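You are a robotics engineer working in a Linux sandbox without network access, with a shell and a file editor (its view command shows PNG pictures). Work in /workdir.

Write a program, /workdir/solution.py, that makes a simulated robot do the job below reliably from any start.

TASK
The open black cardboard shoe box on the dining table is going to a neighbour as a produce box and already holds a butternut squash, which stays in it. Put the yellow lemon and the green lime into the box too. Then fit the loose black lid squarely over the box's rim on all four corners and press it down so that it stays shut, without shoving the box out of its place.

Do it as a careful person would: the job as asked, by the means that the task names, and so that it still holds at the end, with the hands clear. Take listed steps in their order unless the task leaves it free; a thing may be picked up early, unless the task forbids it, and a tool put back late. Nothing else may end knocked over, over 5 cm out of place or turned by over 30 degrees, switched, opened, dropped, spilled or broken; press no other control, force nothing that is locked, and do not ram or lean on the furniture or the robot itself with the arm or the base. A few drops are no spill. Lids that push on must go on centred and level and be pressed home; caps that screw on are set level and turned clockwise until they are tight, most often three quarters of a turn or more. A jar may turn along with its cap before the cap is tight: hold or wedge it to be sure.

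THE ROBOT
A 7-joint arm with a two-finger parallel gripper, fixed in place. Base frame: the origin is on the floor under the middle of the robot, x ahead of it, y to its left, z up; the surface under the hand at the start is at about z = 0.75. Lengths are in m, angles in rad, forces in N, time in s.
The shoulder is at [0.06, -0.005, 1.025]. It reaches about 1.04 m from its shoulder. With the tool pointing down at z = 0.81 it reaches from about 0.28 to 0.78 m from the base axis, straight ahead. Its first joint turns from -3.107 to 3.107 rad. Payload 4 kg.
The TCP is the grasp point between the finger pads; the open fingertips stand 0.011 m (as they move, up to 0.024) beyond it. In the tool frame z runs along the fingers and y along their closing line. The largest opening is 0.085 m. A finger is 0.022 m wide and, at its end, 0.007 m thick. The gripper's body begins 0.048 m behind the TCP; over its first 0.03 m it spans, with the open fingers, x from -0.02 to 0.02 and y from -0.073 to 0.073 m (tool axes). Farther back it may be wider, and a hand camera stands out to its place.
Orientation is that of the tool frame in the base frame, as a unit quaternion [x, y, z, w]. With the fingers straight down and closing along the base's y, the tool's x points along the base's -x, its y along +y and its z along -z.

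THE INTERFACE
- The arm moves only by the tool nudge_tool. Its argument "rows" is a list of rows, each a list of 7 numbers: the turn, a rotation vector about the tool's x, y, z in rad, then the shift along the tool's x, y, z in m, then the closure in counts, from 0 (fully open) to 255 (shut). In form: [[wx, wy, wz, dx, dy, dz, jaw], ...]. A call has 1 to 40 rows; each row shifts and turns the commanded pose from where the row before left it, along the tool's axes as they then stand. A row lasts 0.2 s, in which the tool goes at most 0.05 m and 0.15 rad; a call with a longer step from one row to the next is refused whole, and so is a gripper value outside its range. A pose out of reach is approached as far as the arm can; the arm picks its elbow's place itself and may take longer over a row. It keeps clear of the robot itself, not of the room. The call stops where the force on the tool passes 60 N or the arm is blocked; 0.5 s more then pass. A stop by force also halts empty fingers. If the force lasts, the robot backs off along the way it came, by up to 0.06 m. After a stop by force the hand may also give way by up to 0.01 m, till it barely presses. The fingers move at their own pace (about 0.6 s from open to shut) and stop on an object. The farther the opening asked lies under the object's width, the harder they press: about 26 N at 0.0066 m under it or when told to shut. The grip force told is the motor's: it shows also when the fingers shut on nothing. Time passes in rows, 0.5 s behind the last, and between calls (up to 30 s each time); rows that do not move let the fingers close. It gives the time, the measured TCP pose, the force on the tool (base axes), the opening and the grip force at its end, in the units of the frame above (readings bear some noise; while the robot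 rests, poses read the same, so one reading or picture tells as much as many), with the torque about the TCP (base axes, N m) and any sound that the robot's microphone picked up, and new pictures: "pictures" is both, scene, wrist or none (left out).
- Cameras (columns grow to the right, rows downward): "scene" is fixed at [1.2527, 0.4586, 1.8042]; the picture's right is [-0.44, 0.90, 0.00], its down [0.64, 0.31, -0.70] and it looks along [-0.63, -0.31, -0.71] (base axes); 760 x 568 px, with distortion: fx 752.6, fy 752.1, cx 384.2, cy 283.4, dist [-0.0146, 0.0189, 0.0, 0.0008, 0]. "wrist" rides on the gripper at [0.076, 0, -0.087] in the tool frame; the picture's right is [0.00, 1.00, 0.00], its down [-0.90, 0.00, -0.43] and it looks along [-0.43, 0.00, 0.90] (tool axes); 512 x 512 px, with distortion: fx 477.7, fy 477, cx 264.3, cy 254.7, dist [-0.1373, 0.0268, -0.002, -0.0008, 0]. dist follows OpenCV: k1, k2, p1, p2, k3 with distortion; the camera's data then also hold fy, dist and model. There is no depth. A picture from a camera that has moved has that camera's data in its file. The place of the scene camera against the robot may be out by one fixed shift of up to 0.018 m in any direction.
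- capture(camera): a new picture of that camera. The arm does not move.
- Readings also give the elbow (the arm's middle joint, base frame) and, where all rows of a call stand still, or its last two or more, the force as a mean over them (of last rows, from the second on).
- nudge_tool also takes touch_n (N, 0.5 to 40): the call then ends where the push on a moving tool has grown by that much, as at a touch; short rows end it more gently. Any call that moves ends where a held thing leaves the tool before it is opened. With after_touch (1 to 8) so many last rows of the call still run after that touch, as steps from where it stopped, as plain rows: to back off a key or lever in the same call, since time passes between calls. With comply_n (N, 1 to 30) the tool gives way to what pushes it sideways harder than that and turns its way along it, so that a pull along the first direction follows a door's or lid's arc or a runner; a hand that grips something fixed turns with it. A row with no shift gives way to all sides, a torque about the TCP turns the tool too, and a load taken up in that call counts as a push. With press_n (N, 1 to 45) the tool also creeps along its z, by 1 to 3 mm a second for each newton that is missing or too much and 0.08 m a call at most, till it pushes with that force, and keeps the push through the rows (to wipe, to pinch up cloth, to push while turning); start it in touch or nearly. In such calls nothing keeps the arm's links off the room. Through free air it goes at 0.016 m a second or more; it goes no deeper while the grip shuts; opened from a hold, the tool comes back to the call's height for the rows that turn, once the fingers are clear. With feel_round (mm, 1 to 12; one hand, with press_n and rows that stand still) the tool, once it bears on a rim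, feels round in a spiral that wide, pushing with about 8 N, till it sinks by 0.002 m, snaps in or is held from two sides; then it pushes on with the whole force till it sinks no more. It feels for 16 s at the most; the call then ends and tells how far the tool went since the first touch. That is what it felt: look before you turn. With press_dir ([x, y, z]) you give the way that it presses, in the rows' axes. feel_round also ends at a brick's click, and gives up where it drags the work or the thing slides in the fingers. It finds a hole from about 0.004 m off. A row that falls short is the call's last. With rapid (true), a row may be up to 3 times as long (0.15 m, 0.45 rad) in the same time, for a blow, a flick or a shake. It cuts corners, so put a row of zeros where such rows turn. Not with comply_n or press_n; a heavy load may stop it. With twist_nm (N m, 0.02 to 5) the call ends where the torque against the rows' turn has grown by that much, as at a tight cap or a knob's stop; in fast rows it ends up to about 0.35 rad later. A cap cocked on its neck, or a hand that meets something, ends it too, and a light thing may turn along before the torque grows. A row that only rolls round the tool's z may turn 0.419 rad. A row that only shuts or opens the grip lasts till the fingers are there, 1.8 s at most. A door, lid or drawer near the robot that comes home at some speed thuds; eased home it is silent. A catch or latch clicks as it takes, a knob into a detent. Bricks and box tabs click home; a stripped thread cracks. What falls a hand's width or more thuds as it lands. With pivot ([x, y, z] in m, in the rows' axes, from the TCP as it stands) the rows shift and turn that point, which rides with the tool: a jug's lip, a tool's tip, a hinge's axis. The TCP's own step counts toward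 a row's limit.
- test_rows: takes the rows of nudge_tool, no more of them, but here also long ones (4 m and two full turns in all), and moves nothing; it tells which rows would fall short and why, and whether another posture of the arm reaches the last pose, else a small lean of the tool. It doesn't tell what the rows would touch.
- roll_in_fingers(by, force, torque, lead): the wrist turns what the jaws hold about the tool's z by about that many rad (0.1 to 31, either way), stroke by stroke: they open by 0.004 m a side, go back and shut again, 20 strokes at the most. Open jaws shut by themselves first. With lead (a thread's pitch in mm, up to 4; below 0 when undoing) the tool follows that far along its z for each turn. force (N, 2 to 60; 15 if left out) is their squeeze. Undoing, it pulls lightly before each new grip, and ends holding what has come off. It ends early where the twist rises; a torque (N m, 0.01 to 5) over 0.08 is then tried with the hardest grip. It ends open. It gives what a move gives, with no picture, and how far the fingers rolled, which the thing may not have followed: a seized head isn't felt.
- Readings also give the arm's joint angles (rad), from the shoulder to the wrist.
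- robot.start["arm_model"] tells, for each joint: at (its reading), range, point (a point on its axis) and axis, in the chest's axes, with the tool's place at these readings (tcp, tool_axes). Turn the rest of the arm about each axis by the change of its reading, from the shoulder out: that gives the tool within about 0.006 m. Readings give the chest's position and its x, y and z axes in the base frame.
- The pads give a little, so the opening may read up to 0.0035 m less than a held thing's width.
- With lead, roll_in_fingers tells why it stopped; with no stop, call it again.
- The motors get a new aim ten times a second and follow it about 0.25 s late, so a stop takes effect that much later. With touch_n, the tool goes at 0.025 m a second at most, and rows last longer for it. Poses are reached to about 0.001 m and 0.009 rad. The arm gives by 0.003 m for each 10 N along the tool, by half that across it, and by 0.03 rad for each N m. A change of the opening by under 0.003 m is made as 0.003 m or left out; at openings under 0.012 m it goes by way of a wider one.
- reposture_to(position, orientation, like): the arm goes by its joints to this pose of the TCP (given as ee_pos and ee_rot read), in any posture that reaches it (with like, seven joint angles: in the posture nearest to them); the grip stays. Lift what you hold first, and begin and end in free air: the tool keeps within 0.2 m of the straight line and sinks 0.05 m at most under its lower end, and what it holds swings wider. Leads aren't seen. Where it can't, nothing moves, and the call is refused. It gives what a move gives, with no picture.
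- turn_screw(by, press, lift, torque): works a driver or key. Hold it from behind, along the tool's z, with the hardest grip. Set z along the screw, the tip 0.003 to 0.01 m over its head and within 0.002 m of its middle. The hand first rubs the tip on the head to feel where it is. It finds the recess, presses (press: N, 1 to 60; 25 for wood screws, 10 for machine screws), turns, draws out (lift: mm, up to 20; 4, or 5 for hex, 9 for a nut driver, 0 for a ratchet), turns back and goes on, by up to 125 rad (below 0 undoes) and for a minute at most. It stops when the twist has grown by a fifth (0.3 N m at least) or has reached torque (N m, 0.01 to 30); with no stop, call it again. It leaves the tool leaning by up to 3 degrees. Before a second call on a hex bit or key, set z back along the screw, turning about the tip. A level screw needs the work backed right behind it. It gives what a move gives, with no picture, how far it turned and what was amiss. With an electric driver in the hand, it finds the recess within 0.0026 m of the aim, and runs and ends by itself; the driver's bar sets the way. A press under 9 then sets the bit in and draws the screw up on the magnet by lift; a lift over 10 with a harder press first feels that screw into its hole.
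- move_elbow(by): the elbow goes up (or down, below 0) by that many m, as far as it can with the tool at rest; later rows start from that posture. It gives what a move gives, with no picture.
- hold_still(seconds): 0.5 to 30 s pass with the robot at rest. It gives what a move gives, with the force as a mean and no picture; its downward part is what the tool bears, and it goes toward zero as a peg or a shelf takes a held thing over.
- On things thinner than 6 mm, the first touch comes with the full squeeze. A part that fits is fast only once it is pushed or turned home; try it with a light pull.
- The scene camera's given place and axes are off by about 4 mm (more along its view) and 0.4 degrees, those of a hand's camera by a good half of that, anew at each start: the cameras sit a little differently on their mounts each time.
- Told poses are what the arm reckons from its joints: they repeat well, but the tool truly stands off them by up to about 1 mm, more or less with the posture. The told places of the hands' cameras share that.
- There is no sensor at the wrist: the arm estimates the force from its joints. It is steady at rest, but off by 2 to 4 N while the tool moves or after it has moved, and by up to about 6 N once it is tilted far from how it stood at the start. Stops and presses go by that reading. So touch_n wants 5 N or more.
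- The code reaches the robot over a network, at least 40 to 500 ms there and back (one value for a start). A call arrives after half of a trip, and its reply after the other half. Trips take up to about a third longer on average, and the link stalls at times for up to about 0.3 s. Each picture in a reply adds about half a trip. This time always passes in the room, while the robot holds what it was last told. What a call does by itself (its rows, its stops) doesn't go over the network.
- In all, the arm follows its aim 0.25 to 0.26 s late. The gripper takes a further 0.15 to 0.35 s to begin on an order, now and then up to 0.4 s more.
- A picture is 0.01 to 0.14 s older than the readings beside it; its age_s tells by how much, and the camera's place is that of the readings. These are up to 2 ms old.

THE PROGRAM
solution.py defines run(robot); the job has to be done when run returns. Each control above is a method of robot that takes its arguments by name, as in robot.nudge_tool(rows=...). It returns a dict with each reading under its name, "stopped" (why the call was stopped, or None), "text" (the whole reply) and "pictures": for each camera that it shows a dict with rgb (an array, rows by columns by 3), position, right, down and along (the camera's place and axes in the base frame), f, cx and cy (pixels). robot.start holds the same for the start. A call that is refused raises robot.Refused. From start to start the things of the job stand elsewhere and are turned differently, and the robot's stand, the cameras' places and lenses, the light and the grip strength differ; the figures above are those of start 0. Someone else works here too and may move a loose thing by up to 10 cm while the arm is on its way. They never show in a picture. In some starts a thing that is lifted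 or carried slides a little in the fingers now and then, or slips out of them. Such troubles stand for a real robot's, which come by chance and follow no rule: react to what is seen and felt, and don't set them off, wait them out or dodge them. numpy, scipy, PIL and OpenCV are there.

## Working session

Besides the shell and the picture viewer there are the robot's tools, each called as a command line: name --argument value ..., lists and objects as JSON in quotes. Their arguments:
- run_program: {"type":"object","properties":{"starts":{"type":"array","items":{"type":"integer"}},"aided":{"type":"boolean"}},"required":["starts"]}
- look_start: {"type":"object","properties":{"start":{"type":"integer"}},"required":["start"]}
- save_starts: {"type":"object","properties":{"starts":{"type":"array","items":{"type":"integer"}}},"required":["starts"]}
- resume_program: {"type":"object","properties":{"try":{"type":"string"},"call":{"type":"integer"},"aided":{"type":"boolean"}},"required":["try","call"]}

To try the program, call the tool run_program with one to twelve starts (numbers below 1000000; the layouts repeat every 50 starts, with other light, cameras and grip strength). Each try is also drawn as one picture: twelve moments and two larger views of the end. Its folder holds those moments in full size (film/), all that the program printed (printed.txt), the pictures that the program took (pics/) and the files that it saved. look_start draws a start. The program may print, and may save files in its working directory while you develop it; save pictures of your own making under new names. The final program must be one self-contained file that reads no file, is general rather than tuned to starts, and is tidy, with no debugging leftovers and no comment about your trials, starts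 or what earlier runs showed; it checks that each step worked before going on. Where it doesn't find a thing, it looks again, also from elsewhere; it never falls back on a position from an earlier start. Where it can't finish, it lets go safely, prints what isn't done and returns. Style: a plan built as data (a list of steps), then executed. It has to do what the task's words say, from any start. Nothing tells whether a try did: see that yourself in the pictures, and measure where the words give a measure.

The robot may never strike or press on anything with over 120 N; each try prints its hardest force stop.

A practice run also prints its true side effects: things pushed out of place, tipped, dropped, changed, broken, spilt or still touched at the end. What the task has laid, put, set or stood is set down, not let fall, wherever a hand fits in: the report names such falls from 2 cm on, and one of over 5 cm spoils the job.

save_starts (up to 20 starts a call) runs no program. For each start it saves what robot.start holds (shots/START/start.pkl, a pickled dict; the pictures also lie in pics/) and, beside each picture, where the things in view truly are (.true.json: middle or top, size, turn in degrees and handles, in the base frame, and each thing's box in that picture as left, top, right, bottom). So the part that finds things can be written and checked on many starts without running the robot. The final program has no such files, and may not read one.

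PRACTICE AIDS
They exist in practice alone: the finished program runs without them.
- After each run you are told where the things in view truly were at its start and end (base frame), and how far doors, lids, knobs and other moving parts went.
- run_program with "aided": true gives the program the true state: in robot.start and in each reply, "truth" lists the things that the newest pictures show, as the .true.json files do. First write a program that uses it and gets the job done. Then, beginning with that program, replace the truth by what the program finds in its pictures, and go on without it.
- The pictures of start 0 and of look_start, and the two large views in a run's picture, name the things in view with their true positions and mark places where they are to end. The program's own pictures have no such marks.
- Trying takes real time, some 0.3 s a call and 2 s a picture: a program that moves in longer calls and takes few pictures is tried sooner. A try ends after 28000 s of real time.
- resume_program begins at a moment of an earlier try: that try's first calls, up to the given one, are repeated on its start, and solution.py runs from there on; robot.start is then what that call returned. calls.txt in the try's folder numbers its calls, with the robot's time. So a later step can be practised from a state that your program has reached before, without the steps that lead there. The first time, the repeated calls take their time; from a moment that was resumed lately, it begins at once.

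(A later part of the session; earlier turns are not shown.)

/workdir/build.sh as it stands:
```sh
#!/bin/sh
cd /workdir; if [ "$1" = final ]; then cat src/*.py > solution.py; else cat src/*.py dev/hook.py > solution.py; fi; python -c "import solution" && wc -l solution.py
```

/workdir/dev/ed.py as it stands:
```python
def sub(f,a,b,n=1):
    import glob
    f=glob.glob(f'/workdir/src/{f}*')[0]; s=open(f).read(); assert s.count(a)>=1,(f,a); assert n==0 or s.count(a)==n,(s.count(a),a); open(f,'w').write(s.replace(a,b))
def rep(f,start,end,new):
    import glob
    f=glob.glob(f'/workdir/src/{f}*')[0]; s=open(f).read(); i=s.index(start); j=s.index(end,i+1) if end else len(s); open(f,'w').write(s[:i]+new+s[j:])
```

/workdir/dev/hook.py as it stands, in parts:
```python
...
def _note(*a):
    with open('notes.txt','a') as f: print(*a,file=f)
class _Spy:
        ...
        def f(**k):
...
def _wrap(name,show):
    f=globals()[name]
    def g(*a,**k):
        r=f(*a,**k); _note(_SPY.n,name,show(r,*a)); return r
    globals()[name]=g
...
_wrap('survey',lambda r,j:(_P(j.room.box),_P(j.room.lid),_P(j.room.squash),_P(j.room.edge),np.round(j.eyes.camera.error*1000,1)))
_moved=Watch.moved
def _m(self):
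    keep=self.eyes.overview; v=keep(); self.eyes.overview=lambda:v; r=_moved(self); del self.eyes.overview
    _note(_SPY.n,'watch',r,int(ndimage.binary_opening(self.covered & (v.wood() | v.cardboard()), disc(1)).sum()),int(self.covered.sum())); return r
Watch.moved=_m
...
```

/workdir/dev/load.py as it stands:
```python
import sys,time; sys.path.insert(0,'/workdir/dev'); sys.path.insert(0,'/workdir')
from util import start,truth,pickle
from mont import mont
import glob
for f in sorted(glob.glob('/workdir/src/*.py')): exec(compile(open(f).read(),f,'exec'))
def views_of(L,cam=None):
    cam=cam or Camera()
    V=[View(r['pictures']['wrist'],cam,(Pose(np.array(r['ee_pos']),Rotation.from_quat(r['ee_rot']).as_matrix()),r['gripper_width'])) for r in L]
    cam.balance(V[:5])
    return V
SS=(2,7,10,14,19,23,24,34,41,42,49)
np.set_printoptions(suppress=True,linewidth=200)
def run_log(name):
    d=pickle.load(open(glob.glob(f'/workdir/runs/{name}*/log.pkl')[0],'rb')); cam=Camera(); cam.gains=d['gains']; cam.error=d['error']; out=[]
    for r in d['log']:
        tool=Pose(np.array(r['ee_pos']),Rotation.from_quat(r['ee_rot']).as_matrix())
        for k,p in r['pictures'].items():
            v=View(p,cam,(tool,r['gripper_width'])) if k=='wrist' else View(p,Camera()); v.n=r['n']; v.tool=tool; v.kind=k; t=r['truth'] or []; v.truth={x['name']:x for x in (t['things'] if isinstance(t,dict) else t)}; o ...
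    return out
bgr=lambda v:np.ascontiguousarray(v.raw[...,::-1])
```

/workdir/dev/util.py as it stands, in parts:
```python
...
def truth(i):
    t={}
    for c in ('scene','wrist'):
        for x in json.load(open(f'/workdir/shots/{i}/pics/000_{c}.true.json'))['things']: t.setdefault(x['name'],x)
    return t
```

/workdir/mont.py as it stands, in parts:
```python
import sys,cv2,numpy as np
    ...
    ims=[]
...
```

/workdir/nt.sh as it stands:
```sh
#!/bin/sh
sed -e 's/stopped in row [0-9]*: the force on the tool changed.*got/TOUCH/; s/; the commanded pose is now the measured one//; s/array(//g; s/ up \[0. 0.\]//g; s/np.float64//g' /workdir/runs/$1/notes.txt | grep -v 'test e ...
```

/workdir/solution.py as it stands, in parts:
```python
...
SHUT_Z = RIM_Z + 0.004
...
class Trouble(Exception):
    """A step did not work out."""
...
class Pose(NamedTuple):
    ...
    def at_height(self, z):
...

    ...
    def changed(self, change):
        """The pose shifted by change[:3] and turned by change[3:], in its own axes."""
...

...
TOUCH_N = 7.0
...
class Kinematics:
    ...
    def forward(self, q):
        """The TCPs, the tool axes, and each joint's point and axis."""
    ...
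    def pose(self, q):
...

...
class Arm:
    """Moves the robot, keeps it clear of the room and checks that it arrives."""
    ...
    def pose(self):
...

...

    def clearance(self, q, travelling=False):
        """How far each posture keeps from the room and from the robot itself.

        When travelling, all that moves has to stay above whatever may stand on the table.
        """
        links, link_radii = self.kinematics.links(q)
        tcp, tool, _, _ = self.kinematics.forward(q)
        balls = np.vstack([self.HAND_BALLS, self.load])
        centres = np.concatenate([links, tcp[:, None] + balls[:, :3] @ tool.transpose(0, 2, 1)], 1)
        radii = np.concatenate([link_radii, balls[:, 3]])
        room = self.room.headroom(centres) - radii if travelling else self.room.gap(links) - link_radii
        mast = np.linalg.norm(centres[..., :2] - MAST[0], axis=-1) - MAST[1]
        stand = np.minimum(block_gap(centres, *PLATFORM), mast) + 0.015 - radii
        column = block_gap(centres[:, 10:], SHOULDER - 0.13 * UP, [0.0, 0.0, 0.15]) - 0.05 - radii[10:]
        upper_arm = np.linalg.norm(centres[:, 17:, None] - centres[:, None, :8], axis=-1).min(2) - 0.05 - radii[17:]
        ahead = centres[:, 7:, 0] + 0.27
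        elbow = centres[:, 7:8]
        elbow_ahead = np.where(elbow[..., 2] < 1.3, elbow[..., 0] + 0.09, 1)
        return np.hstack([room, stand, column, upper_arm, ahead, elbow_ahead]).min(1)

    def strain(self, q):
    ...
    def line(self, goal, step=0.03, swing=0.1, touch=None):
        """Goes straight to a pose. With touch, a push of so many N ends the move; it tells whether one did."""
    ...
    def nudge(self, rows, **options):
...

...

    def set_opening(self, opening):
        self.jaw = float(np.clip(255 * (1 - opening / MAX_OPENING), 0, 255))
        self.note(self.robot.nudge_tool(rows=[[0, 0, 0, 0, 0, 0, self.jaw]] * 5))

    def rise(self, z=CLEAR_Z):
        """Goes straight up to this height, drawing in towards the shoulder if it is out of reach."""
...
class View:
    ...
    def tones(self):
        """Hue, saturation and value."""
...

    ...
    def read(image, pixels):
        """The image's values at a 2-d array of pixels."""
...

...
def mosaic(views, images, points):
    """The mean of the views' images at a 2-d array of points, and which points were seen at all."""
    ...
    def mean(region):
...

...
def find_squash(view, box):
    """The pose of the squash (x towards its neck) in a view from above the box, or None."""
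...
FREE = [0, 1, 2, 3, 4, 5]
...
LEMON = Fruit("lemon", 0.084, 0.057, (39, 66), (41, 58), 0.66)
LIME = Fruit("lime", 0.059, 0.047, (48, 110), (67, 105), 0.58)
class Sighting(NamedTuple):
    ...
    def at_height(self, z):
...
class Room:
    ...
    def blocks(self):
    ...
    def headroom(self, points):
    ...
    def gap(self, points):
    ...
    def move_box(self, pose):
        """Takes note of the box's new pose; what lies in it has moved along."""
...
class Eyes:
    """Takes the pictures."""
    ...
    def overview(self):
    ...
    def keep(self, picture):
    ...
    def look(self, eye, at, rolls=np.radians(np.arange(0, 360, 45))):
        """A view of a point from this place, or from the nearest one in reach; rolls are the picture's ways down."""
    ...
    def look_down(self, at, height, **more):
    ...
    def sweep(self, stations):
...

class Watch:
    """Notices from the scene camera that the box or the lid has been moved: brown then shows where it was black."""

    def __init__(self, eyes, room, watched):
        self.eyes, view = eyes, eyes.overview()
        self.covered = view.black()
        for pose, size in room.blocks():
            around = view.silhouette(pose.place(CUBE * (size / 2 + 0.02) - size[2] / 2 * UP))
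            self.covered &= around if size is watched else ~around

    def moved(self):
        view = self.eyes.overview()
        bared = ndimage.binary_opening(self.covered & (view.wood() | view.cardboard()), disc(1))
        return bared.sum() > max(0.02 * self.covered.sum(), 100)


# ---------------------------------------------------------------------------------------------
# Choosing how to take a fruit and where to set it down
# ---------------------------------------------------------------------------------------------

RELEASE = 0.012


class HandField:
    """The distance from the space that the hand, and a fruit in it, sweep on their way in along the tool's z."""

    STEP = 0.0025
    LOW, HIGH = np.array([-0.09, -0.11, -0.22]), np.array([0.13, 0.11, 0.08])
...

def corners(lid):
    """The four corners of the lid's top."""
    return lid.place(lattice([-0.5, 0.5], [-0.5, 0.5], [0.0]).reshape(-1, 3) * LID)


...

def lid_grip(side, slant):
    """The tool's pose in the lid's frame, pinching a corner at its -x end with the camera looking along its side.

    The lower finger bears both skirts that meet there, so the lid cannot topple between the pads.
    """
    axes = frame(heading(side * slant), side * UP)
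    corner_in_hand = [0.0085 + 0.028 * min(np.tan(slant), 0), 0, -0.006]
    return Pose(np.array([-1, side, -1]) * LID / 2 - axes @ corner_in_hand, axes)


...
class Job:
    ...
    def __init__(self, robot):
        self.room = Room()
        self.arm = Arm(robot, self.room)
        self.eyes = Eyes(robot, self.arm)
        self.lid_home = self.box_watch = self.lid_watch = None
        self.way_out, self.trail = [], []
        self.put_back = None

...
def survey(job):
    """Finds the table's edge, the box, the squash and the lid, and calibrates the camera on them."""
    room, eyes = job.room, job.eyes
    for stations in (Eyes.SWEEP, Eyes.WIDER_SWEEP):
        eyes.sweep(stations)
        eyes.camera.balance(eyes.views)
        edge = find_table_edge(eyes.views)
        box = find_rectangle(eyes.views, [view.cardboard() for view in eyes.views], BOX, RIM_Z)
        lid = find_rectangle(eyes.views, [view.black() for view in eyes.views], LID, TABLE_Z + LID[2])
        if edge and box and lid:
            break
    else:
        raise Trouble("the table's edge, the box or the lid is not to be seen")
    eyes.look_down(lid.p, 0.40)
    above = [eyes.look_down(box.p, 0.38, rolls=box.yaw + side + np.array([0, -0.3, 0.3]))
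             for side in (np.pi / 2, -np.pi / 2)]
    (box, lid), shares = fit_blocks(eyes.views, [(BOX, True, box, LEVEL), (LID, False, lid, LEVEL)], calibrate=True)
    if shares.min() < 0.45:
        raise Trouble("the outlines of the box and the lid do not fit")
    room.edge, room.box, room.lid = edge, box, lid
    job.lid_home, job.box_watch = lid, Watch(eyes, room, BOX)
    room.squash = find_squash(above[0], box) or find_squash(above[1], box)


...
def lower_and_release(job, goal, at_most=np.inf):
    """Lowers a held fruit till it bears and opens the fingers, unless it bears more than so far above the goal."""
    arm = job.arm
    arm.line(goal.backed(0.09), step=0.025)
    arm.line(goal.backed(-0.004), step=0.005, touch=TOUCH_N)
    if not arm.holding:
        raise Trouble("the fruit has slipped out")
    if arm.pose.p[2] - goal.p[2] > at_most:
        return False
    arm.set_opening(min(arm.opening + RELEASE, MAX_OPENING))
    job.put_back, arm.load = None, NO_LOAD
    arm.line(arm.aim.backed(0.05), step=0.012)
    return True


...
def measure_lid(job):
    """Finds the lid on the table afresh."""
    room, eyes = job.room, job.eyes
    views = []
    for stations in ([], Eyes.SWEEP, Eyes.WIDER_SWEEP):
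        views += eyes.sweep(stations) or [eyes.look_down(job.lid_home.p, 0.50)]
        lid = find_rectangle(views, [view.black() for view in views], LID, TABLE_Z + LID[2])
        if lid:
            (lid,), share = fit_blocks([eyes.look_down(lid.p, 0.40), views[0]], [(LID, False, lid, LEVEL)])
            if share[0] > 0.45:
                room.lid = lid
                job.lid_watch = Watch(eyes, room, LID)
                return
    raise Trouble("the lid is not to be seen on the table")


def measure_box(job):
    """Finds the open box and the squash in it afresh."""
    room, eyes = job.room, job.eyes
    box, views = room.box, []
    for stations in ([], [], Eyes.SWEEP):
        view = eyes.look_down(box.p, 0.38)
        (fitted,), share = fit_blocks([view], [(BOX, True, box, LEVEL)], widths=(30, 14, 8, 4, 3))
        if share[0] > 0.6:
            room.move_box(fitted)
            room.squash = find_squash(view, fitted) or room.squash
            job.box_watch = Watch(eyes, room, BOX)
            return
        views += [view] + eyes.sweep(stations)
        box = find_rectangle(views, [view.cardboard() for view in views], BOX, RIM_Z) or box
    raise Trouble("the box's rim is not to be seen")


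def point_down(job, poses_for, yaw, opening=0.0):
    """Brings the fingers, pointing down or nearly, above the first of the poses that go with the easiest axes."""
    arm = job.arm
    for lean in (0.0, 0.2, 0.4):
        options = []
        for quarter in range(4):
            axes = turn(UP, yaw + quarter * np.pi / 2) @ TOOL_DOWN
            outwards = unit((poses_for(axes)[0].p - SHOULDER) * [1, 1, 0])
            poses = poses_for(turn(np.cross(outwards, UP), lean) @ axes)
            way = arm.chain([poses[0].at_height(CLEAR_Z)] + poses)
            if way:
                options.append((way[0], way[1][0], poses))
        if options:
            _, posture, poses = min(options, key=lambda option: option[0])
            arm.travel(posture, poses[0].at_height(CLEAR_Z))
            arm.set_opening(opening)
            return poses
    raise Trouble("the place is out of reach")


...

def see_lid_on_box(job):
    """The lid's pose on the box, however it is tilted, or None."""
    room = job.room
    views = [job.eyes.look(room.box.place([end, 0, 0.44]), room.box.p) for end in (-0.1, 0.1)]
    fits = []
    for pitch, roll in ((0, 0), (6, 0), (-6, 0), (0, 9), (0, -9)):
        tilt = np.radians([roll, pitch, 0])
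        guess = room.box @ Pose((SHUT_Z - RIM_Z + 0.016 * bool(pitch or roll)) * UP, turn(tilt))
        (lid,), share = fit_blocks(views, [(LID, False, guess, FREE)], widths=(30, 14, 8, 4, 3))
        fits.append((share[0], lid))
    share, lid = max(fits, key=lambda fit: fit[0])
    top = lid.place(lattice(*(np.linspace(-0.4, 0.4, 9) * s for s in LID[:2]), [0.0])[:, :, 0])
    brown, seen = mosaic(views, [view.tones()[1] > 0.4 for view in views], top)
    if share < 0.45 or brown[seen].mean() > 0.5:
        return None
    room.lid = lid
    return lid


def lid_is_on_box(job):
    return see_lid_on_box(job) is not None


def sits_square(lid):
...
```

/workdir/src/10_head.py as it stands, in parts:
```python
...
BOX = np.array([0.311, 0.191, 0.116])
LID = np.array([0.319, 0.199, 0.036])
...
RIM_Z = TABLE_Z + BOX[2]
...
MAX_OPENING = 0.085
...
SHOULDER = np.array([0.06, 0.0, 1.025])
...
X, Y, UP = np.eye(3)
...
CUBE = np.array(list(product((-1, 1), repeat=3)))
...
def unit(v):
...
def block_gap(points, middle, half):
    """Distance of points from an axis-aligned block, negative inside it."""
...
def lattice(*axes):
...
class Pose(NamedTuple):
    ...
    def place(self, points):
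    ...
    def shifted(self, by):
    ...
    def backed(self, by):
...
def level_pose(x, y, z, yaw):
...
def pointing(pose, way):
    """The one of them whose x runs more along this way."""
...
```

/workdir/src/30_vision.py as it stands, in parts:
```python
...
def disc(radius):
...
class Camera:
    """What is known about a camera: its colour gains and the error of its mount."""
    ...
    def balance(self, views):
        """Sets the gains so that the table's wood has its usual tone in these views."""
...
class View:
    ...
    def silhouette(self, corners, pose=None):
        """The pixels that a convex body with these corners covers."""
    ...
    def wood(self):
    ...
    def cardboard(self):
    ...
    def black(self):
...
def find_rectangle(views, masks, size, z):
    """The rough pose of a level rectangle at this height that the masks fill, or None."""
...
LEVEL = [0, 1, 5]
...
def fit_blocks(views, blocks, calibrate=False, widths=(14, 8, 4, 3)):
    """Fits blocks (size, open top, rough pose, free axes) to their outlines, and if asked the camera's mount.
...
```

```bash
cd /workdir; ./nt.sh 040_start636 150 | sed -n '/lime into/,$p'; for r in runs/040_*; do echo -n "$(basename $r) "; grep watch $r/notes.txt | awk '{printf "%s/%s ",$4,$5}'; grep fit_held $r/notes.txt | sed 's/.*fit_held_lid//; s/array//; s/[][() ]//g' | tr '\n' '|'; echo; done
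```

```text
108 == put the lime into the box True 177
116 plan_lid ((12.1), 1, [1., 0., 0.]), '[0.4511 0.4399 0.786 ] yaw 0.0', '[0.5503 0.1097 0.866 ] yaw 90.0')
121 watch True 773 28157
130 plan_lid ((11.2), 1, [1., 0., 0.]), '[0.4507 0.4404 0.786 ] yaw 0.0', '[0.5508 0.11   0.866 ] yaw 90.0')
133 watch True 785 28152
142 plan_lid ((11.3), 1, [1., 0., 0.]), '[0.4508 0.4404 0.786 ] yaw 0.1', '[0.5508 0.1098 0.866 ] yaw 90.0')
145 watch True 792 28164
154 plan_lid ((11.2), 1, [1., 0., 0.]), '[0.451  0.4401 0.786 ] yaw -0.0', '[0.5511 0.1105 0.866 ] yaw 90.0')
157 watch True 788 28150
158 == lay the lid on the box False 277
rss 276 cpu 54
040_start103 0/6770 0/6770 0/6770 0/6770 0/6030 0/6877 0.62,-0.3,2.1|0.58,0.5,1.|0.73,-2.1,-1.6|0.7,-3.2,-1.4|0.62,-2.4,-1.3|
040_start108 0/15792 67/15792 0/15792 0/15792 0/20682 0/15813 0.65,-0.,-1.9|0.63,1.,-2.7|0.77,0.6,-2.2|0.7,1.8,-1.7|0.63,1.1,-1.9|
040_start111 0/4266 0/4266 0/4266 0/4266 0/8062 0/4287 0.65,-1.5,-0.4|0.65,-1.6,-3.|0.72,-5.2,-1.5|0.67,-4.5,-1.6|0.65,5.9,-1.2|0.63,5.4,-1.5|
040_start134 0/9528 0/9528 0/9528 0/9528 0/15770 0/9463 0.62,1.,-6.3|0.6,0.9,-5.|0.76,2.6,-3.3|0.71,5.9,-4.6|0.71,2.1,-4.2|0.72,1.6,-3.2|0.65,3.3,-3.4|
040_start216 0/5863 0/5863 0/5863 0/5863 0/6099 0/5884 0.62,-0.6,1.8|0.63,0.3,0.4|0.75,-1.8,-0.1|0.7,-1.9,-0.7|0.65,-1.2,0.4|
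040_start320 0/12705 5/12705 0/12705 0/12705 0/19346 0/12704 0.66,-1.3,-1.8|0.65,-1.1,-1.|0.75,-4.,-2.|0.68,-3.2,-1.6|0.6,-3.,-0.9|
040_start425 5/8903 58/8903 0/8903 0/8903 0/13406 0/8899 0.68,-0.6,-1.4|0.68,0.9,-0.4|0.77,-0.3,-1.2|0.73,-0.5,-1.6|0.67,0.,-1.|
040_start529 0/12048 0/12048 0/12048 0/12048 0/6175 0/12112 0.68,-2.6,-2.2|0.64,-2.1,-1.1|0.78,-18.3,-2.1|0.75,-18.8,-2.1|0.69,-18.1,-1.3|
040_start636 0/8978 0/8978 13/8978 0/8978 773/28157 785/28152 792/28164 788/28150 
040_start741 0/7944 5/7944 10/7944 8/7944 0/28344 0/8086 0.67,-0.4,1.3|0.67,0.2,0.1|0.74,22.,-2.9|0.68,23.1,-1.7|0.63,22.4,-2.|
040_start845 0/6381 0/6381 0/6381 0/6381 0/14630 0/6336 0.64,-1.7,0.3|0.62,-1.9,-1.3|0.73,-3.1,-0.1|0.68,-2.2,-0.2|0.63,-2.3,-0.5|
040_start947 0/5483 0/5483 0/5483 0/5483 0/27515 5/5558 0.71,-1.6,0.6|0.68,-1.1,0.7|0.73,-0.,-1.6|0.7,-0.3,-1.5|0.66,0.6,-1.5|
```

```bash
cd /workdir; cat > /tmp/c2.py <<'E'
import sys; sys.path.insert(0,'/workdir/dev')
from load import *
V=[v for v in run_log('040_start636') if v.kind=='scene']
print([v.n for v in V])
a=[v for v in V if v.n<116][-2]; b=[v for v in V if v.n>116][0]
cam=Camera(); a.camera=b.camera=cam; cam.balance([V[0]])
l=level_pose(.451,.44,.786,0)
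cov=a.black()&a.silhouette(l.place(CUBE*(LID/2+.02)-LID[2]/2*UP))
bared=ndimage.binary_opening(cov&(b.wood()|b.cardboard()),disc(1))
B=bgr(b); B[bared]=(255,0,255)
cv2.imwrite('/workdir/v/a.png',np.hstack([bgr(a),B]))
E
python /tmp/c2.py
```

```text
[18, 19, 50, 65, 94, 113, 116, 121, 127, 130, 133, 139, 142, 145, 151, 154, 157]
```

View /workdir/v/a.png

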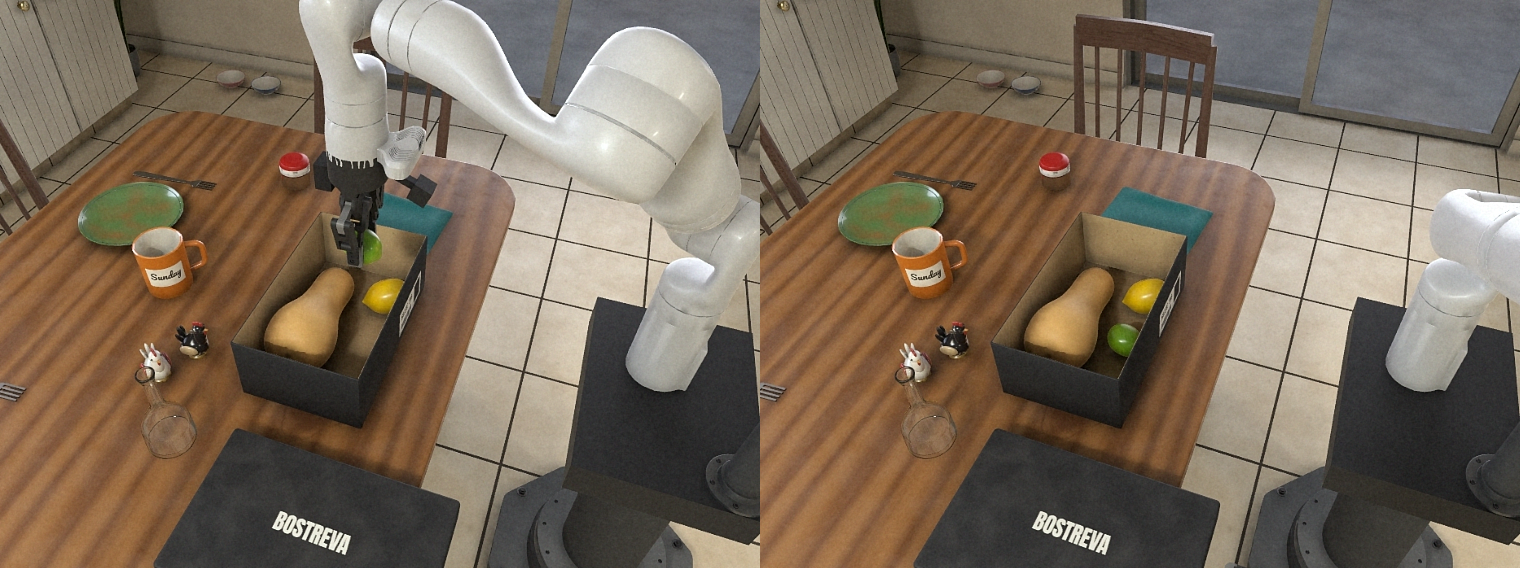

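```bash
cd /workdir; sed -i 's/a=\[v for v in V if v.n<116\]\[-2\]/a=[v for v in V if v.n==113][0]/' /tmp/c2.py; python /tmp/c2.py; python -c "
import cv2; i=cv2.imread('v/a.png'); cv2.imwrite('v/a.png',cv2.resize(i,None,fx=.7,fy=.7))"
```

```text
[18, 19, 50, 65, 94, 113, 116, 121, 127, 130, 133, 139, 142, 145, 151, 154, 157]
```

View /workdir/v/a.png

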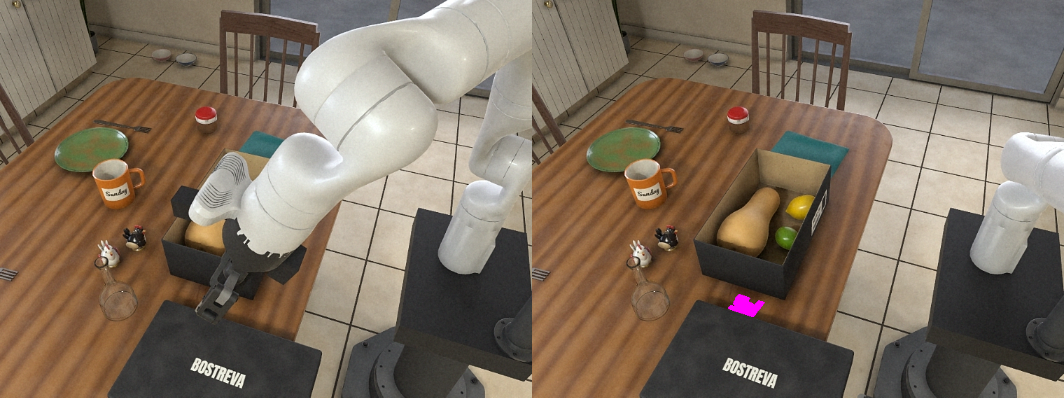

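```bash
cd /workdir; cat > /tmp/p.py <<'E'
import sys; sys.path.insert(0,'dev')
from ed import *
rep('40','class Watch:',None,'''class Watch:
    """Notices from the scene camera that the box or the lid has been moved: brown then shows where it was black."""

    def __init__(self, eyes, size):
        self.eyes, self.size = eyes, size
        self.pose = self.covered = None

    def set_on(self, pose):
        """Watches the thing at this pose from now on, but for what the arm or the other thing may hide of it."""
        if self.pose and apart(pointing(pose, self.pose.R[:, 0]), self.pose) < 0.008:
            return
        arm, view = self.eyes.arm, self.eyes.overview()
        self.pose, self.covered = pose, view.black()
        for block, size in arm.room.blocks():
            around = view.silhouette(block.place(CUBE * (size / 2 + 0.02) - size[2] / 2 * UP))
            self.covered &= around if size is self.size else ~around
        centres, radii = arm.balls(arm.posture)
        for centre, radius in zip(centres[0], radii):
            self.covered &= ~view.silhouette(centre + CUBE * (radius + 0.015))

    def moved(self):
        """Whether a patch of brown has come to light since the last look."""
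        view = self.eyes.overview()
        bared = self.covered & (view.wood() | view.cardboard())
        self.covered &= ~bared
        return ndimage.binary_opening(bared, disc(1)).sum() > max(0.02 * self.covered.sum(), 100)
''')
sub('20','''    def clearance(self, q, travelling=False):''','''    def balls(self, q):
        """The links, the hand and its load as balls (centres for each posture, radii)."""
        links, link_radii = self.kinematics.links(q)
        tcp, tool, _, _ = self.kinematics.forward(q)
        balls = np.vstack([self.HAND_BALLS, self.load])
        centres = np.concatenate([links, tcp[:, None] + balls[:, :3] @ tool.transpose(0, 2, 1)], 1)
        return centres, np.concatenate([link_radii, balls[:, 3]])

    def clearance(self, q, travelling=False):''')
sub('20','''        links, link_radii = self.kinematics.links(q)
        tcp, tool, _, _ = self.kinematics.forward(q)
        balls = np.vstack([self.HAND_BALLS, self.load])
        centres = np.concatenate([links, tcp[:, None] + balls[:, :3] @ tool.transpose(0, 2, 1)], 1)
        radii = np.concatenate([link_radii, balls[:, 3]])
        room = self.room.headroom(centres) - radii if travelling else self.room.gap(links) - link_radii
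''','''        centres, radii = self.balls(q)
        elbow, wrist, hand = 7, 17, 18
        room = self.room.headroom(centres) - radii if travelling else self.room.gap(centres[:, :hand]) - radii[:hand]
''')
sub('20','''        column = block_gap(centres[:, 10:], SHOULDER - 0.13 * UP, [0.0, 0.0, 0.15]) - 0.05 - radii[10:]
        upper_arm = np.linalg.norm(centres[:, 17:, None] - centres[:, None, :8], axis=-1).min(2) - 0.05 - radii[17:]
        ahead = centres[:, 7:, 0] + 0.27
        elbow = centres[:, 7:8]
        elbow_ahead = np.where(elbow[..., 2] < 1.3, elbow[..., 0] + 0.09, 1)
        return np.hstack([room, stand, column, upper_arm, ahead, elbow_ahead]).min(1)
''','''        column = block_gap(centres, SHOULDER - 0.13 * UP, [0.0, 0.0, 0.15]) - 0.05 - radii
        upper_arm = np.linalg.norm(centres[:, wrist:, None] - centres[:, None, :elbow + 1], axis=-1).min(2)
        ahead = centres[:, elbow:, 0] + 0.27
        elbow_ahead = np.where(centres[:, elbow, 2] < 1.3, centres[:, elbow, 0] + 0.09, 1)
        return np.column_stack([room, stand, column[:, elbow + 3:], upper_arm - 0.05 - radii[wrist:], ahead,
                                elbow_ahead]).min(1)
''')
# corners/apart move to the geometry part
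rep('60','def corners(lid):','def lid_grip(','')
open('src/10_head.py','a').write('''

def corners(pose):
    """The four corners of the top of a lid with this pose."""
    return pose.place(lattice([-0.5, 0.5], [-0.5, 0.5], [0.0]).reshape(-1, 3) * LID)


def apart(pose, other):
    return np.linalg.norm(corners(pose) - corners(other), axis=1).max()
''')
sub('70','        self.lid_home = self.box_watch = self.lid_watch = None\n','        self.box_watch, self.lid_watch = Watch(self.eyes, BOX), Watch(self.eyes, LID)\n        self.lid_home = None\n')
sub('70','''    job.lid_home, job.box_watch = lid, Watch(eyes, room, BOX)
''','''    job.lid_home = lid
    job.box_watch.set_on(box)
''')
sub('70','job.lid_watch = Watch(eyes, room, LID)','job.lid_watch.set_on(lid)')
sub('70','job.box_watch = Watch(eyes, room, BOX)','job.box_watch.set_on(room.box)')
s=open('dev/hook.py').read()
s=s.replace("v=keep(); self.eyes","v=keep(); c=self.covered.copy(); self.eyes").replace("binary_opening(self.covered &","binary_opening(c &")
open('dev/hook.py','w').write(s)
E
python /tmp/p.py; ./build.sh
cat > dev/troubles.py <<'E'

# ---- dev: made-up troubles, chosen by the file dev/trouble.txt
TROUBLE=open('/workdir/dev/trouble.txt').read().split()
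_done=set()
def once(name):
    if name in TROUBLE and name not in _done: _done.add(name); _note(_SPY.n,'!!!! trouble',name); return True
def shove(job,point,direction,dist,z):
    arm=job.arm; d=unit(direction)
    def pf(axes): return [Pose(np.array([*point,z])+b*d,axes) for b in (-0.035,dist-0.01)]
    a,b=point_down(job,pf,np.arctan2(d[1],d[0]))
    arm.line(a,step=0.02); arm.line(b,step=0.005); arm.line(b.shifted(-0.02*d)); arm.rise(); arm.set_opening(MAX_OPENING)
_pick=pick
def pick(job,fruit):
    if fruit is LEMON and once('lemon_off') or fruit is LIME and once('lime_off'):
        job.room.fruit[fruit]=job.room.fruit[fruit].shifted(np.array([-0.01,-0.08,0]) if fruit is LEMON else np.array([0.02,0.02,0]))
    if fruit is LIME and once('box_moved'):
        b=job.room.box; shove(job,b.p[:2]+[0.02,-0.1555],Y,0.03,0.84)
    r=_pick(job,fruit)
    return r
_regrip=Arm.regrip
def regrip(self):
    r=_regrip(self)
    if len(self.load)==1 and (self.opening>0.05 and once('lemon_slip') or self.opening<0.05 and once('lime_slip')):
        self.line(self.aim.backed(0.03)); j=self.jaw; self.set_opening(MAX_OPENING); self.line(self.aim.backed(0.05)); self.jaw=j; self.nudge([[0,0,0,0,0,0,j]]*5)
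    return r
Arm.regrip=regrip
_take=take_lid
def take_lid(job,plan):
    l=job.room.lid
    if once('lid_side'): shove(job,l.p[:2]+[0.09,-0.0995],Y,0.05,0.785)
    if once('lid_in'): shove(job,l.p[:2]+[-0.1595,0.02],X,0.055,0.785)
    if once('lid_out'): shove(job,l.p[:2]+[0.1595,0.0],-X,0.04,0.785)
    if once('box_late'): b=job.room.box; shove(job,b.p[:2]+[-0.0955,-0.03],X,0.03,0.84)
    return _take(job,plan)
E
echo "lemon_off lime_slip box_moved lid_side" > dev/trouble.txt; cat dev/troubles.py >> solution.py
```

```text
1869 solution.py
```

run_program --starts '[636,20]' --aided true

```text
start 636: the program ran to its end; ended at 619 s after 384 calls; force stops 2, the hardest at 81 N; side effects: none; picture: runs/041_start636/film.png
truly, at the start (base frame, m): lemon middle [0.756, -0.055, 0.778], turned -118.0 degrees; shoe box middle [0.55, 0.11, 0.808], turned -90.0 degrees; lime middle [0.746, 0.095, 0.773], turned 122.0 degrees
truly, at the end (base frame, m): shoe box middle [0.552, 0.158, 0.808], turned -90.0 degrees; box lid middle [0.552, 0.158, 0.852], turned -91.0 degrees
truly, parts that move: dial turns from 0 (shut) to 355 (open) degrees: 0 at the start, 0 to 0 on the way, 0 at the end
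put the lemon into the box: the lemon is no longer where it was
put the lime into the box: the box is no longer where it was
put the lime into the box: the arm was stopped (stopped in row 1: the force on the tool passed its limit at 61 N (the readings are from after the stop); the commanded pose is now the measured one)
lay the lid on the box: the arm was stopped (stopped in row 8: the force on the tool passed its limit at 81 N (the readings are from after the stop); the commanded pose is now the measured one)
The lemon and the lime are in the box, and its lid is shut.

start 20: the program ran to its end; ended at 473 s after 300 calls; force stops 1, the hardest at 84 N; side effects: none; picture: runs/041_start20/film.png
truly, at the start (base frame, m): lemon middle [0.795, -0.192, 0.778], turned 172.0 degrees; shoe box middle [0.6, 0.06, 0.808], turned -90.0 degrees; lime middle [0.792, 0.004, 0.773], turned -147.0 degrees
truly, at the end (base frame, m): shoe box middle [0.602, 0.107, 0.808], turned -90.0 degrees; box lid middle [0.602, 0.107, 0.852], turned -90.0 degrees
truly, parts that move: dial turns from 0 (shut) to 355 (open) degrees: 0 at the start, 0 to 0 on the way, 0 at the end
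put the lemon into the box: the lemon is no longer where it was
put the lime into the box: the box is no longer where it was
lay the lid on the box: the arm was stopped (stopped in row 9: the force on the tool passed its limit at 84 N (the readings are from after the stop); the commanded pose is now the measured one)
The lemon and the lime are in the box, and its lid is shut.
```

```bash
cd /workdir; ./nt.sh 041_start636 170 | grep -v 'watch False\|fit_held\|see_lid' | head -70; ./nt.sh 041_start20 170 | sed -n '/lime into/,$p' | grep -v 'watch False\|fit_held\|see_lid' | head -24
```

```text
3    T lemon [0.756, -0.055, 0.778] -118.0 0
3    T shoe box [0.55, 0.11, 0.808] -90.0 0
3    T lime [0.746, 0.095, 0.773] 122.0 0
9    T butternut squash [0.585, 0.108, 0.804] -90.0 0
11    T box lid [0.45, 0.44, 0.768] 180.0 0
18 == find the box, the squash and the lid True 34
27 look_closely ('lemon', '[ 0.7553 -0.0581  0.7785] yaw -118.4')
27 !!!! trouble lemon_off
27 plan_grasp ([ 0.745, -0.138,  0.781]), [ 0.1 ,  0.04, -0.99]), [-0.88,  0.46, -0.07]))
41 look_closely ('lemon', '[ 0.7543 -0.0583  0.7785] yaw 61.0')
41 plan_grasp ([ 0.754, -0.059,  0.781]), [ 0.1 ,  0.09, -0.99]), [-0.87,  0.49, -0.04]))
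61 plan_set_down ([0.506, 0.06 , 0.784]), [-0.04,  0.02, -1.  ]), 'w', 0.0547, 14.5)
64    T lemon [0.516, 0.055, 0.974] 177.0 12
68 nudge_tool 119 [0.506 0.06  0.79 ] w 0.0544 F [-1.3, 0.2, 0.0] TOUCH []
76    T lemon [0.504, 0.063, 0.782] 178.0 0
78 look_closely ('lemon', '[0.5014 0.0661 0.7785] yaw -6.1')
78 == put the lemon into the box True 133
86 look_closely ('lime', '[0.7453 0.0949 0.7735] yaw 115.3')
86 !!!! trouble box_moved
97 plan_grasp ([0.745, 0.096, 0.779]), [ 0.09, -0.11, -0.99]), [-0.76, -0.65,  0.  ]))
101    T lemon [0.505, 0.11, 0.782] 178.0 0
101    T shoe box [0.552, 0.157, 0.808] -90.0 0
101    T butternut squash [0.587, 0.155, 0.804] -90.0 0
115 !!!! trouble lime_slip
123 plan_set_down ([0.496, 0.169, 0.783]), [-0.,  0., -1.]), 'w', 0.0408, 0.1)
128    T lime [0.792, 0.151, 0.772] 134.0 161
128 watch True 3668 5139
143 look_closely ('lime', '[0.7919 0.1503 0.7735] yaw 129.4')
143 plan_grasp ([0.79 , 0.151, 0.781]), [ 0.2 , -0.06, -0.98]), [0.51, 0.86, 0.05]))
165 plan_set_down ([0.497, 0.157, 0.785]), [-0.01, -0.03, -1.  ]), 'w', 0.0464, 14.3)
168    T lime [0.497, 0.164, 0.969] 164.0 162
172 nudge_tool 285 [0.497 0.158 0.823] w 0.0456 F [-0.9, 0.4, 1.2] TOUCH []
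174 plan_set_down ([ 0.53 , -0.005,  0.785]), [-0.06, -0.05, -1.  ]), 'w', 0.0456, 11.6)
181    T lime [0.54, 0.003, 0.968] -110.0 158
189 nudge_tool 312 [ 0.54  -0.001  0.886] w 0.0456 F [-4.1, 0.8, 7.2] stopped in row 1: the force on the tool passed its limit at 61 N (the readings are from after the st
209    T lime [0.788, 0.146, 0.772] 139.0 161
214 look_closely ('lime', None)
220 look_closely ('lime', '[0.7875 0.1452 0.7735] yaw 133.2')
220 plan_grasp ([0.786, 0.146, 0.781]), [ 0.21, -0.13, -0.97]), [0.56, 0.83, 0.01]))
241 plan_set_down ([0.496, 0.164, 0.785]), [-0.02, -0.02, -1.  ]), 'w', 0.0451, 14.7)
244    T lime [0.499, 0.169, 0.969] 171.0 154
248 nudge_tool 411 [0.496 0.166 0.814] w 0.0451 F [-0.6, 0.4, 0.9] TOUCH []
250 plan_set_down ([0.496, 0.192, 0.785]), [-0.  ,  0.08, -1.  ]), 'w', 0.0451, 14.5)
252    T lime [0.496, 0.177, 0.969] 173.0 151
256 nudge_tool 423 [0.496 0.191 0.788] w 0.0451 F [-0.6, 0.6, 1.7] TOUCH []
264    T lime [0.491, 0.189, 0.776] 175.0 146
267 look_closely ('lime', '[0.4901 0.1913 0.7735] yaw -172.8')
267 == put the lime into the box True 438
275 plan_lid ((12.4), 1, [1., 0., 0.]), '[0.4508 0.44   0.786 ] yaw 0.1', '[0.5516 0.0974 0.866 ] yaw 89.7')
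275 !!!! trouble lid_side
279 nudge_tool 462 [0.541 0.306 0.888] w 0.0 F [-0.1, -0.7, 3.3] stopped in row 8: the force on the tool passed its limit at 81 N (the readings are from after the stop) [
291 plan_lid ((11.7), 1, [1., 0., 0.]), '[0.4507 0.4398 0.786 ] yaw 0.0', '[0.5517 0.1573 0.866 ] yaw 89.5')
317    T box lid [0.561, 0.151, 0.997] -94.0 1
321    T box lid [0.536, 0.175, 0.952] -90.0 12
324    T box lid [0.536, 0.175, 0.909] -90.0 12
345    T box lid [0.551, 0.165, 0.867] -90.0 6
348 == lay the lid on the box True 568
365    T box lid [0.551, 0.157, 0.853] -91.0 0
367 == fit the lid over all four corners True 593
374 nudge_tool 605 [0.553 0.157 0.894] w 0.0 F [-0.4, 2.0, 1.7] TOUCH []
375 nudge_tool 608 [0.553 0.158 0.892] w 0.0 F [-6.7, 0.0, 34.9] None ['heard: snap']
384 == press the lid shut True 619
rss 317 cpu 69
183 == put the lime into the box True 299
191 plan_lid ((11.2), 1, [1., 0., 0.]), '[0.502  0.3896 0.786 ] yaw -0.2', '[0.602  0.0475 0.866 ] yaw 89.7')
191 !!!! trouble lid_side
195 nudge_tool 320 [0.594 0.256 0.889] w 0.0 F [0.7, -1.9, 4.4] stopped in row 9: the force on the tool passed its limit at 84 N (the readings are from after the stop) []
207 plan_lid ((9.8), 1, [1., 0., 0.]), '[0.5022 0.3896 0.786 ] yaw -0.1', '[0.6028 0.1059 0.866 ] yaw 89.6')
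233    T box lid [0.602, 0.104, 0.999] -90.0 0
237    T box lid [0.588, 0.121, 0.952] -90.0 12
240    T box lid [0.587, 0.122, 0.91] -90.0 12
261    T box lid [0.602, 0.112, 0.867] -90.0 6
264 == lay the lid on the box True 422
281    T box lid [0.601, 0.106, 0.853] -90.0 0
283 == fit the lid over all four corners True 447
290 nudge_tool 458 [0.604 0.106 0.894] w 0.0 F [-0.2, -1.4, 3.3] TOUCH []
291 nudge_tool 462 [0.604 0.106 0.893] w 0.0 F [-7.0, -0.4, 34.3] None ['heard: snap']
300 == press the lid shut True 473
rss 296 cpu 51
```

```bash
cd /workdir; cat > /tmp/c3.py <<'E'
import sys; sys.path.insert(0,'/workdir/dev')
from load import *
import re,os
def one(name):
    V=run_log(name); N=open(f'/workdir/runs/{name}/notes.txt').read()
    ns=[int(l.split()[0]) for l in N.split('\n') if 'plan_lid' in l]
    s=int(name.split('start')[1]); out=[]
    for n in ns[:2]:
        v=[v for v in V if v.kind=='wrist' and v.n<=n][-1]
        B=v.truth['shoe box']['centre'] if v.truth else truth(s%50)['shoe box']['centre']
        true=level_pose(*B[:2],RIM_Z,np.pi/2); t0=time.time()
        r=find_rectangle([v],[v.cardboard()],BOX,RIM_Z); t1=time.time()-t0
        o=[]
        for g in (true,r,true.shifted(.047*Y),true.shifted(-.03*Y),true.shifted(.03*X)):
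            if g is None: o.append('None'); continue
            (f,),sh=fit_blocks([v],[(BOX,True,g,LEVEL)],widths=(30,14,8,4,3)); o.append(f'{sh[0]:.2f}/{1000*apart(pointing(f,Y),true):.0f}')
        out.append(f'{name} off {np.round((v.pose.p-true.p)[:2],2)} rough {r and round(1000*apart(pointing(r,Y),true))} {t1:.1f}s '+' '.join(o))
    return '\n'.join(out)
from multiprocessing import Pool
for o in Pool(2).imap(one,[os.path.basename(r) for r in sorted(glob.glob('/workdir/runs/04[01]_*'))]): print(o)
E
python /tmp/c3.py
```

```text
040_start103 off [0. 0.] rough 2 1.1s 1.00/2 1.00/2 0.64/73 0.68/55 0.41/31
040_start108 off [-0.  0.] rough 2 1.0s 1.00/1 1.00/1 0.67/70 0.57/67 0.28/24
040_start111 off [ 0.   -0.01] rough 0 1.0s 1.00/2 1.00/2 0.77/21 0.67/41 0.27/34
040_start134 off [ 0. -0.] rough 2 1.0s 0.94/2 0.94/2 0.71/21 0.61/43 0.29/26
040_start216 off [-0.  0.] rough 0 1.0s 1.00/1 1.00/1 0.70/71 0.60/54 0.40/27
040_start320 off [-0. -0.] rough 2 1.0s 1.00/2 1.00/2 0.76/21 0.63/118 0.28/28
040_start425 off [-0.  0.] rough 3 1.1s 1.00/2 1.00/2 0.75/24 0.68/54 0.31/26
040_start529 off [0. 0.] rough 2 1.0s 1.00/1 1.00/1 0.75/25 0.69/54 0.31/30
040_start636 off [-0.  0.] rough 2 1.0s 1.00/0 1.00/0 0.67/70 0.57/67 0.35/28
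040_start636 off [-0. -0.] rough 2 1.0s 1.00/1 1.00/1 0.66/70 0.28/196 0.33/25
040_start741 off [-0.  0.] rough 4 1.0s 1.00/1 1.00/1 0.76/25 0.67/54 0.35/24
040_start845 off [ 0. -0.] rough 0 1.1s 1.00/2 1.00/2 0.63/39 0.62/39 0.43/28
040_start947 off [-0. -0.] rough 0 1.0s 0.98/1 0.98/1 0.76/24 0.67/55 0.29/26
041_start20 off [ 0.   -0.05] rough 3 1.0s 1.00/3 1.00/3 0.68/62 0.68/32 0.36/39
041_start20 off [0. 0.] rough 1 1.0s 1.00/3 1.00/3 0.57/70 0.70/19 0.25/40
041_start636 off [ 0.   -0.05] rough 1 1.1s 1.00/2 1.00/2 0.68/62 0.66/32 0.39/27
041_start636 off [ 0. -0.] rough 2 1.0s 1.00/3 1.00/3 0.56/70 0.72/19 0.30/28
```

```bash
cd /workdir; cat > /tmp/p.py <<'E'
import sys; sys.path.insert(0,'dev')
from ed import *
rep('70','def measure_box(job):','def point_down(','''def measure_box(job):
    """Finds the open box and the squash in it afresh."""
    room, eyes = job.room, job.eyes
    box = room.box
    for stations in ([], [], Eyes.SWEEP, []):
        views = eyes.sweep(stations) or [eyes.look_down(box.p, 0.38)]
        box = find_rectangle(views, [view.cardboard() for view in views], BOX, RIM_Z) or box
        (fitted,), share = fit_blocks(views[-1:], [(BOX, True, box, LEVEL)])
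        if share[0] > 0.8:
            room.move_box(fitted)
            room.squash = find_squash(views[-1], fitted) or room.squash
            job.box_watch.set_on(room.box)
            return
    raise Trouble("the box's rim is not to be seen")


''')
sub('70','''    arm.line(goal.backed(0.09), step=0.025)
    arm.line(goal.backed(-0.004), step=0.005, touch=TOUCH_N)
    if not arm.holding:
        raise Trouble("the fruit has slipped out")
''','''    arm.check_holding()
    arm.line(goal.backed(0.13), step=0.025)
    arm.line(goal.backed(-0.004), step=0.005, touch=TOUCH_N)
    arm.check_holding()
''')
sub('70','''        if not arm.holding:
            raise Trouble("the lid has slipped out")
''','''        arm.check_holding()
''')
sub('20','''    def set_opening(self, opening):''','''    def check_holding(self):
        if not self.holding:
            raise Trouble("what the fingers held has slipped out")

    def set_opening(self, opening):''')
rep('70','def see_lid_on_box(job):','def lid_is_on_box(','''def see_lid_on_box(job):
    """The lid's pose on the box, however it is tilted, or None."""
    room = job.room
    views = [job.eyes.look(room.box.place([end, 0, 0.44]), room.box.p) for end in (-0.1, 0.1)]
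    rough = find_rectangle(views, [view.black() for view in views], LID, SHUT_Z)
    if not rough or np.linalg.norm(rough.p - room.box.p) > 0.08:
        rough = room.box.at_height(SHUT_Z)
    fits = []
    for pitch, roll in ((0, 0), (6, 0), (-6, 0), (0, 9), (0, -9)):
        guess = pointing(rough, room.box.R[:, 0]).changed([0, 0, 0.016 * bool(pitch or roll),
                                                           *np.radians([roll, pitch, 0])])
        (lid,), share = fit_blocks(views, [(LID, False, guess, FREE)], widths=(30, 14, 8, 4, 3))
        fits.append((share[0], lid))
    share, lid = max(fits, key=lambda fit: fit[0])
    top = lid.place(lattice(*(np.linspace(-0.4, 0.4, 9) * s for s in LID[:2]), [0.0])[:, :, 0])
    brown, seen = mosaic(views, [view.tones()[1] > 0.4 for view in views], top)
    if share < 0.45 or brown[seen].mean() > 0.5:
        return None
    room.lid = lid
    return lid


''')
s=open('dev/troubles.py').read()
s=s.replace("(-0.035,dist-0.01)","(-0.03,dist-0.012)").replace("arm.line(a,step=0.02)","arm.line(a,step=0.005,touch=7)")
open('dev/troubles.py','w').write(s)
s=open('dev/hook.py').read()
s=s.replace("_moved=Watch.moved","_wrap('fit_blocks',lambda r,v,b,*a:(len(v),[x[1] for x in b],np.round(r[1],2)))\n_moved=Watch.moved").replace("r=f(*a,**k); _note","r=f(*a,**k); _note")
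open('dev/hook.py','w').write(s)
E
python /tmp/p.py; ./build.sh; echo "lime_off lemon_slip box_moved lid_side" > dev/trouble.txt; cat dev/troubles.py >> solution.py
```

```text
1875 solution.py
```

run_program --starts '[636,20]' --aided true

```text
start 636: the program ran to its end; ended at 500 s after 312 calls; force stops 1, the hardest at 60 N; side effects: shoe box was pushed out of place; picture: runs/042_start636/film.png
truly, at the start (base frame, m): lemon middle [0.756, -0.055, 0.778], turned -118.0 degrees; shoe box middle [0.55, 0.11, 0.808], turned -90.0 degrees; lime middle [0.746, 0.095, 0.773], turned 122.0 degrees
truly, at the end (base frame, m): shoe box middle [0.542, 0.167, 0.808], turned -94.0 degrees; box lid middle [0.542, 0.167, 0.852], turned -94.0 degrees
truly, parts that move: dial turns from 0 (shut) to 355 (open) degrees: 0 at the start, 0 to 0 on the way, 0 at the end
put the lemon into the box: what the fingers held has slipped out
put the lime into the box: the lime is no longer where it was
lay the lid on the box: the arm was stopped (stopped in row 12: the force on the tool passed its limit at 60 N (the readings are from after the stop); the commanded pose is now the measured one)
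The lemon and the lime are in the box, and its lid is shut.

start 20: the program ran to its end; ended at 479 s after 307 calls; force stops 1, the hardest at 60 N; side effects: shoe box was pushed out of place; picture: runs/042_start20/film.png
truly, at the start (base frame, m): lemon middle [0.795, -0.192, 0.778], turned 172.0 degrees; shoe box middle [0.6, 0.06, 0.808], turned -90.0 degrees; lime middle [0.792, 0.004, 0.773], turned -147.0 degrees
truly, at the end (base frame, m): shoe box middle [0.592, 0.113, 0.808], turned -94.0 degrees; box lid middle [0.592, 0.113, 0.853], turned -94.0 degrees
truly, parts that move: dial turns from 0 (shut) to 355 (open) degrees: 0 at the start, 0 to 0 on the way, 0 at the end
put the lemon into the box: what the fingers held has slipped out
put the lime into the box: the lime is no longer where it was
lay the lid on the box: the arm was stopped (stopped in row 13: the force on the tool passed its limit at 60 N (the readings are from after the stop); the commanded pose is now the measured one)
The lemon and the lime are in the box, and its lid is shut.
```

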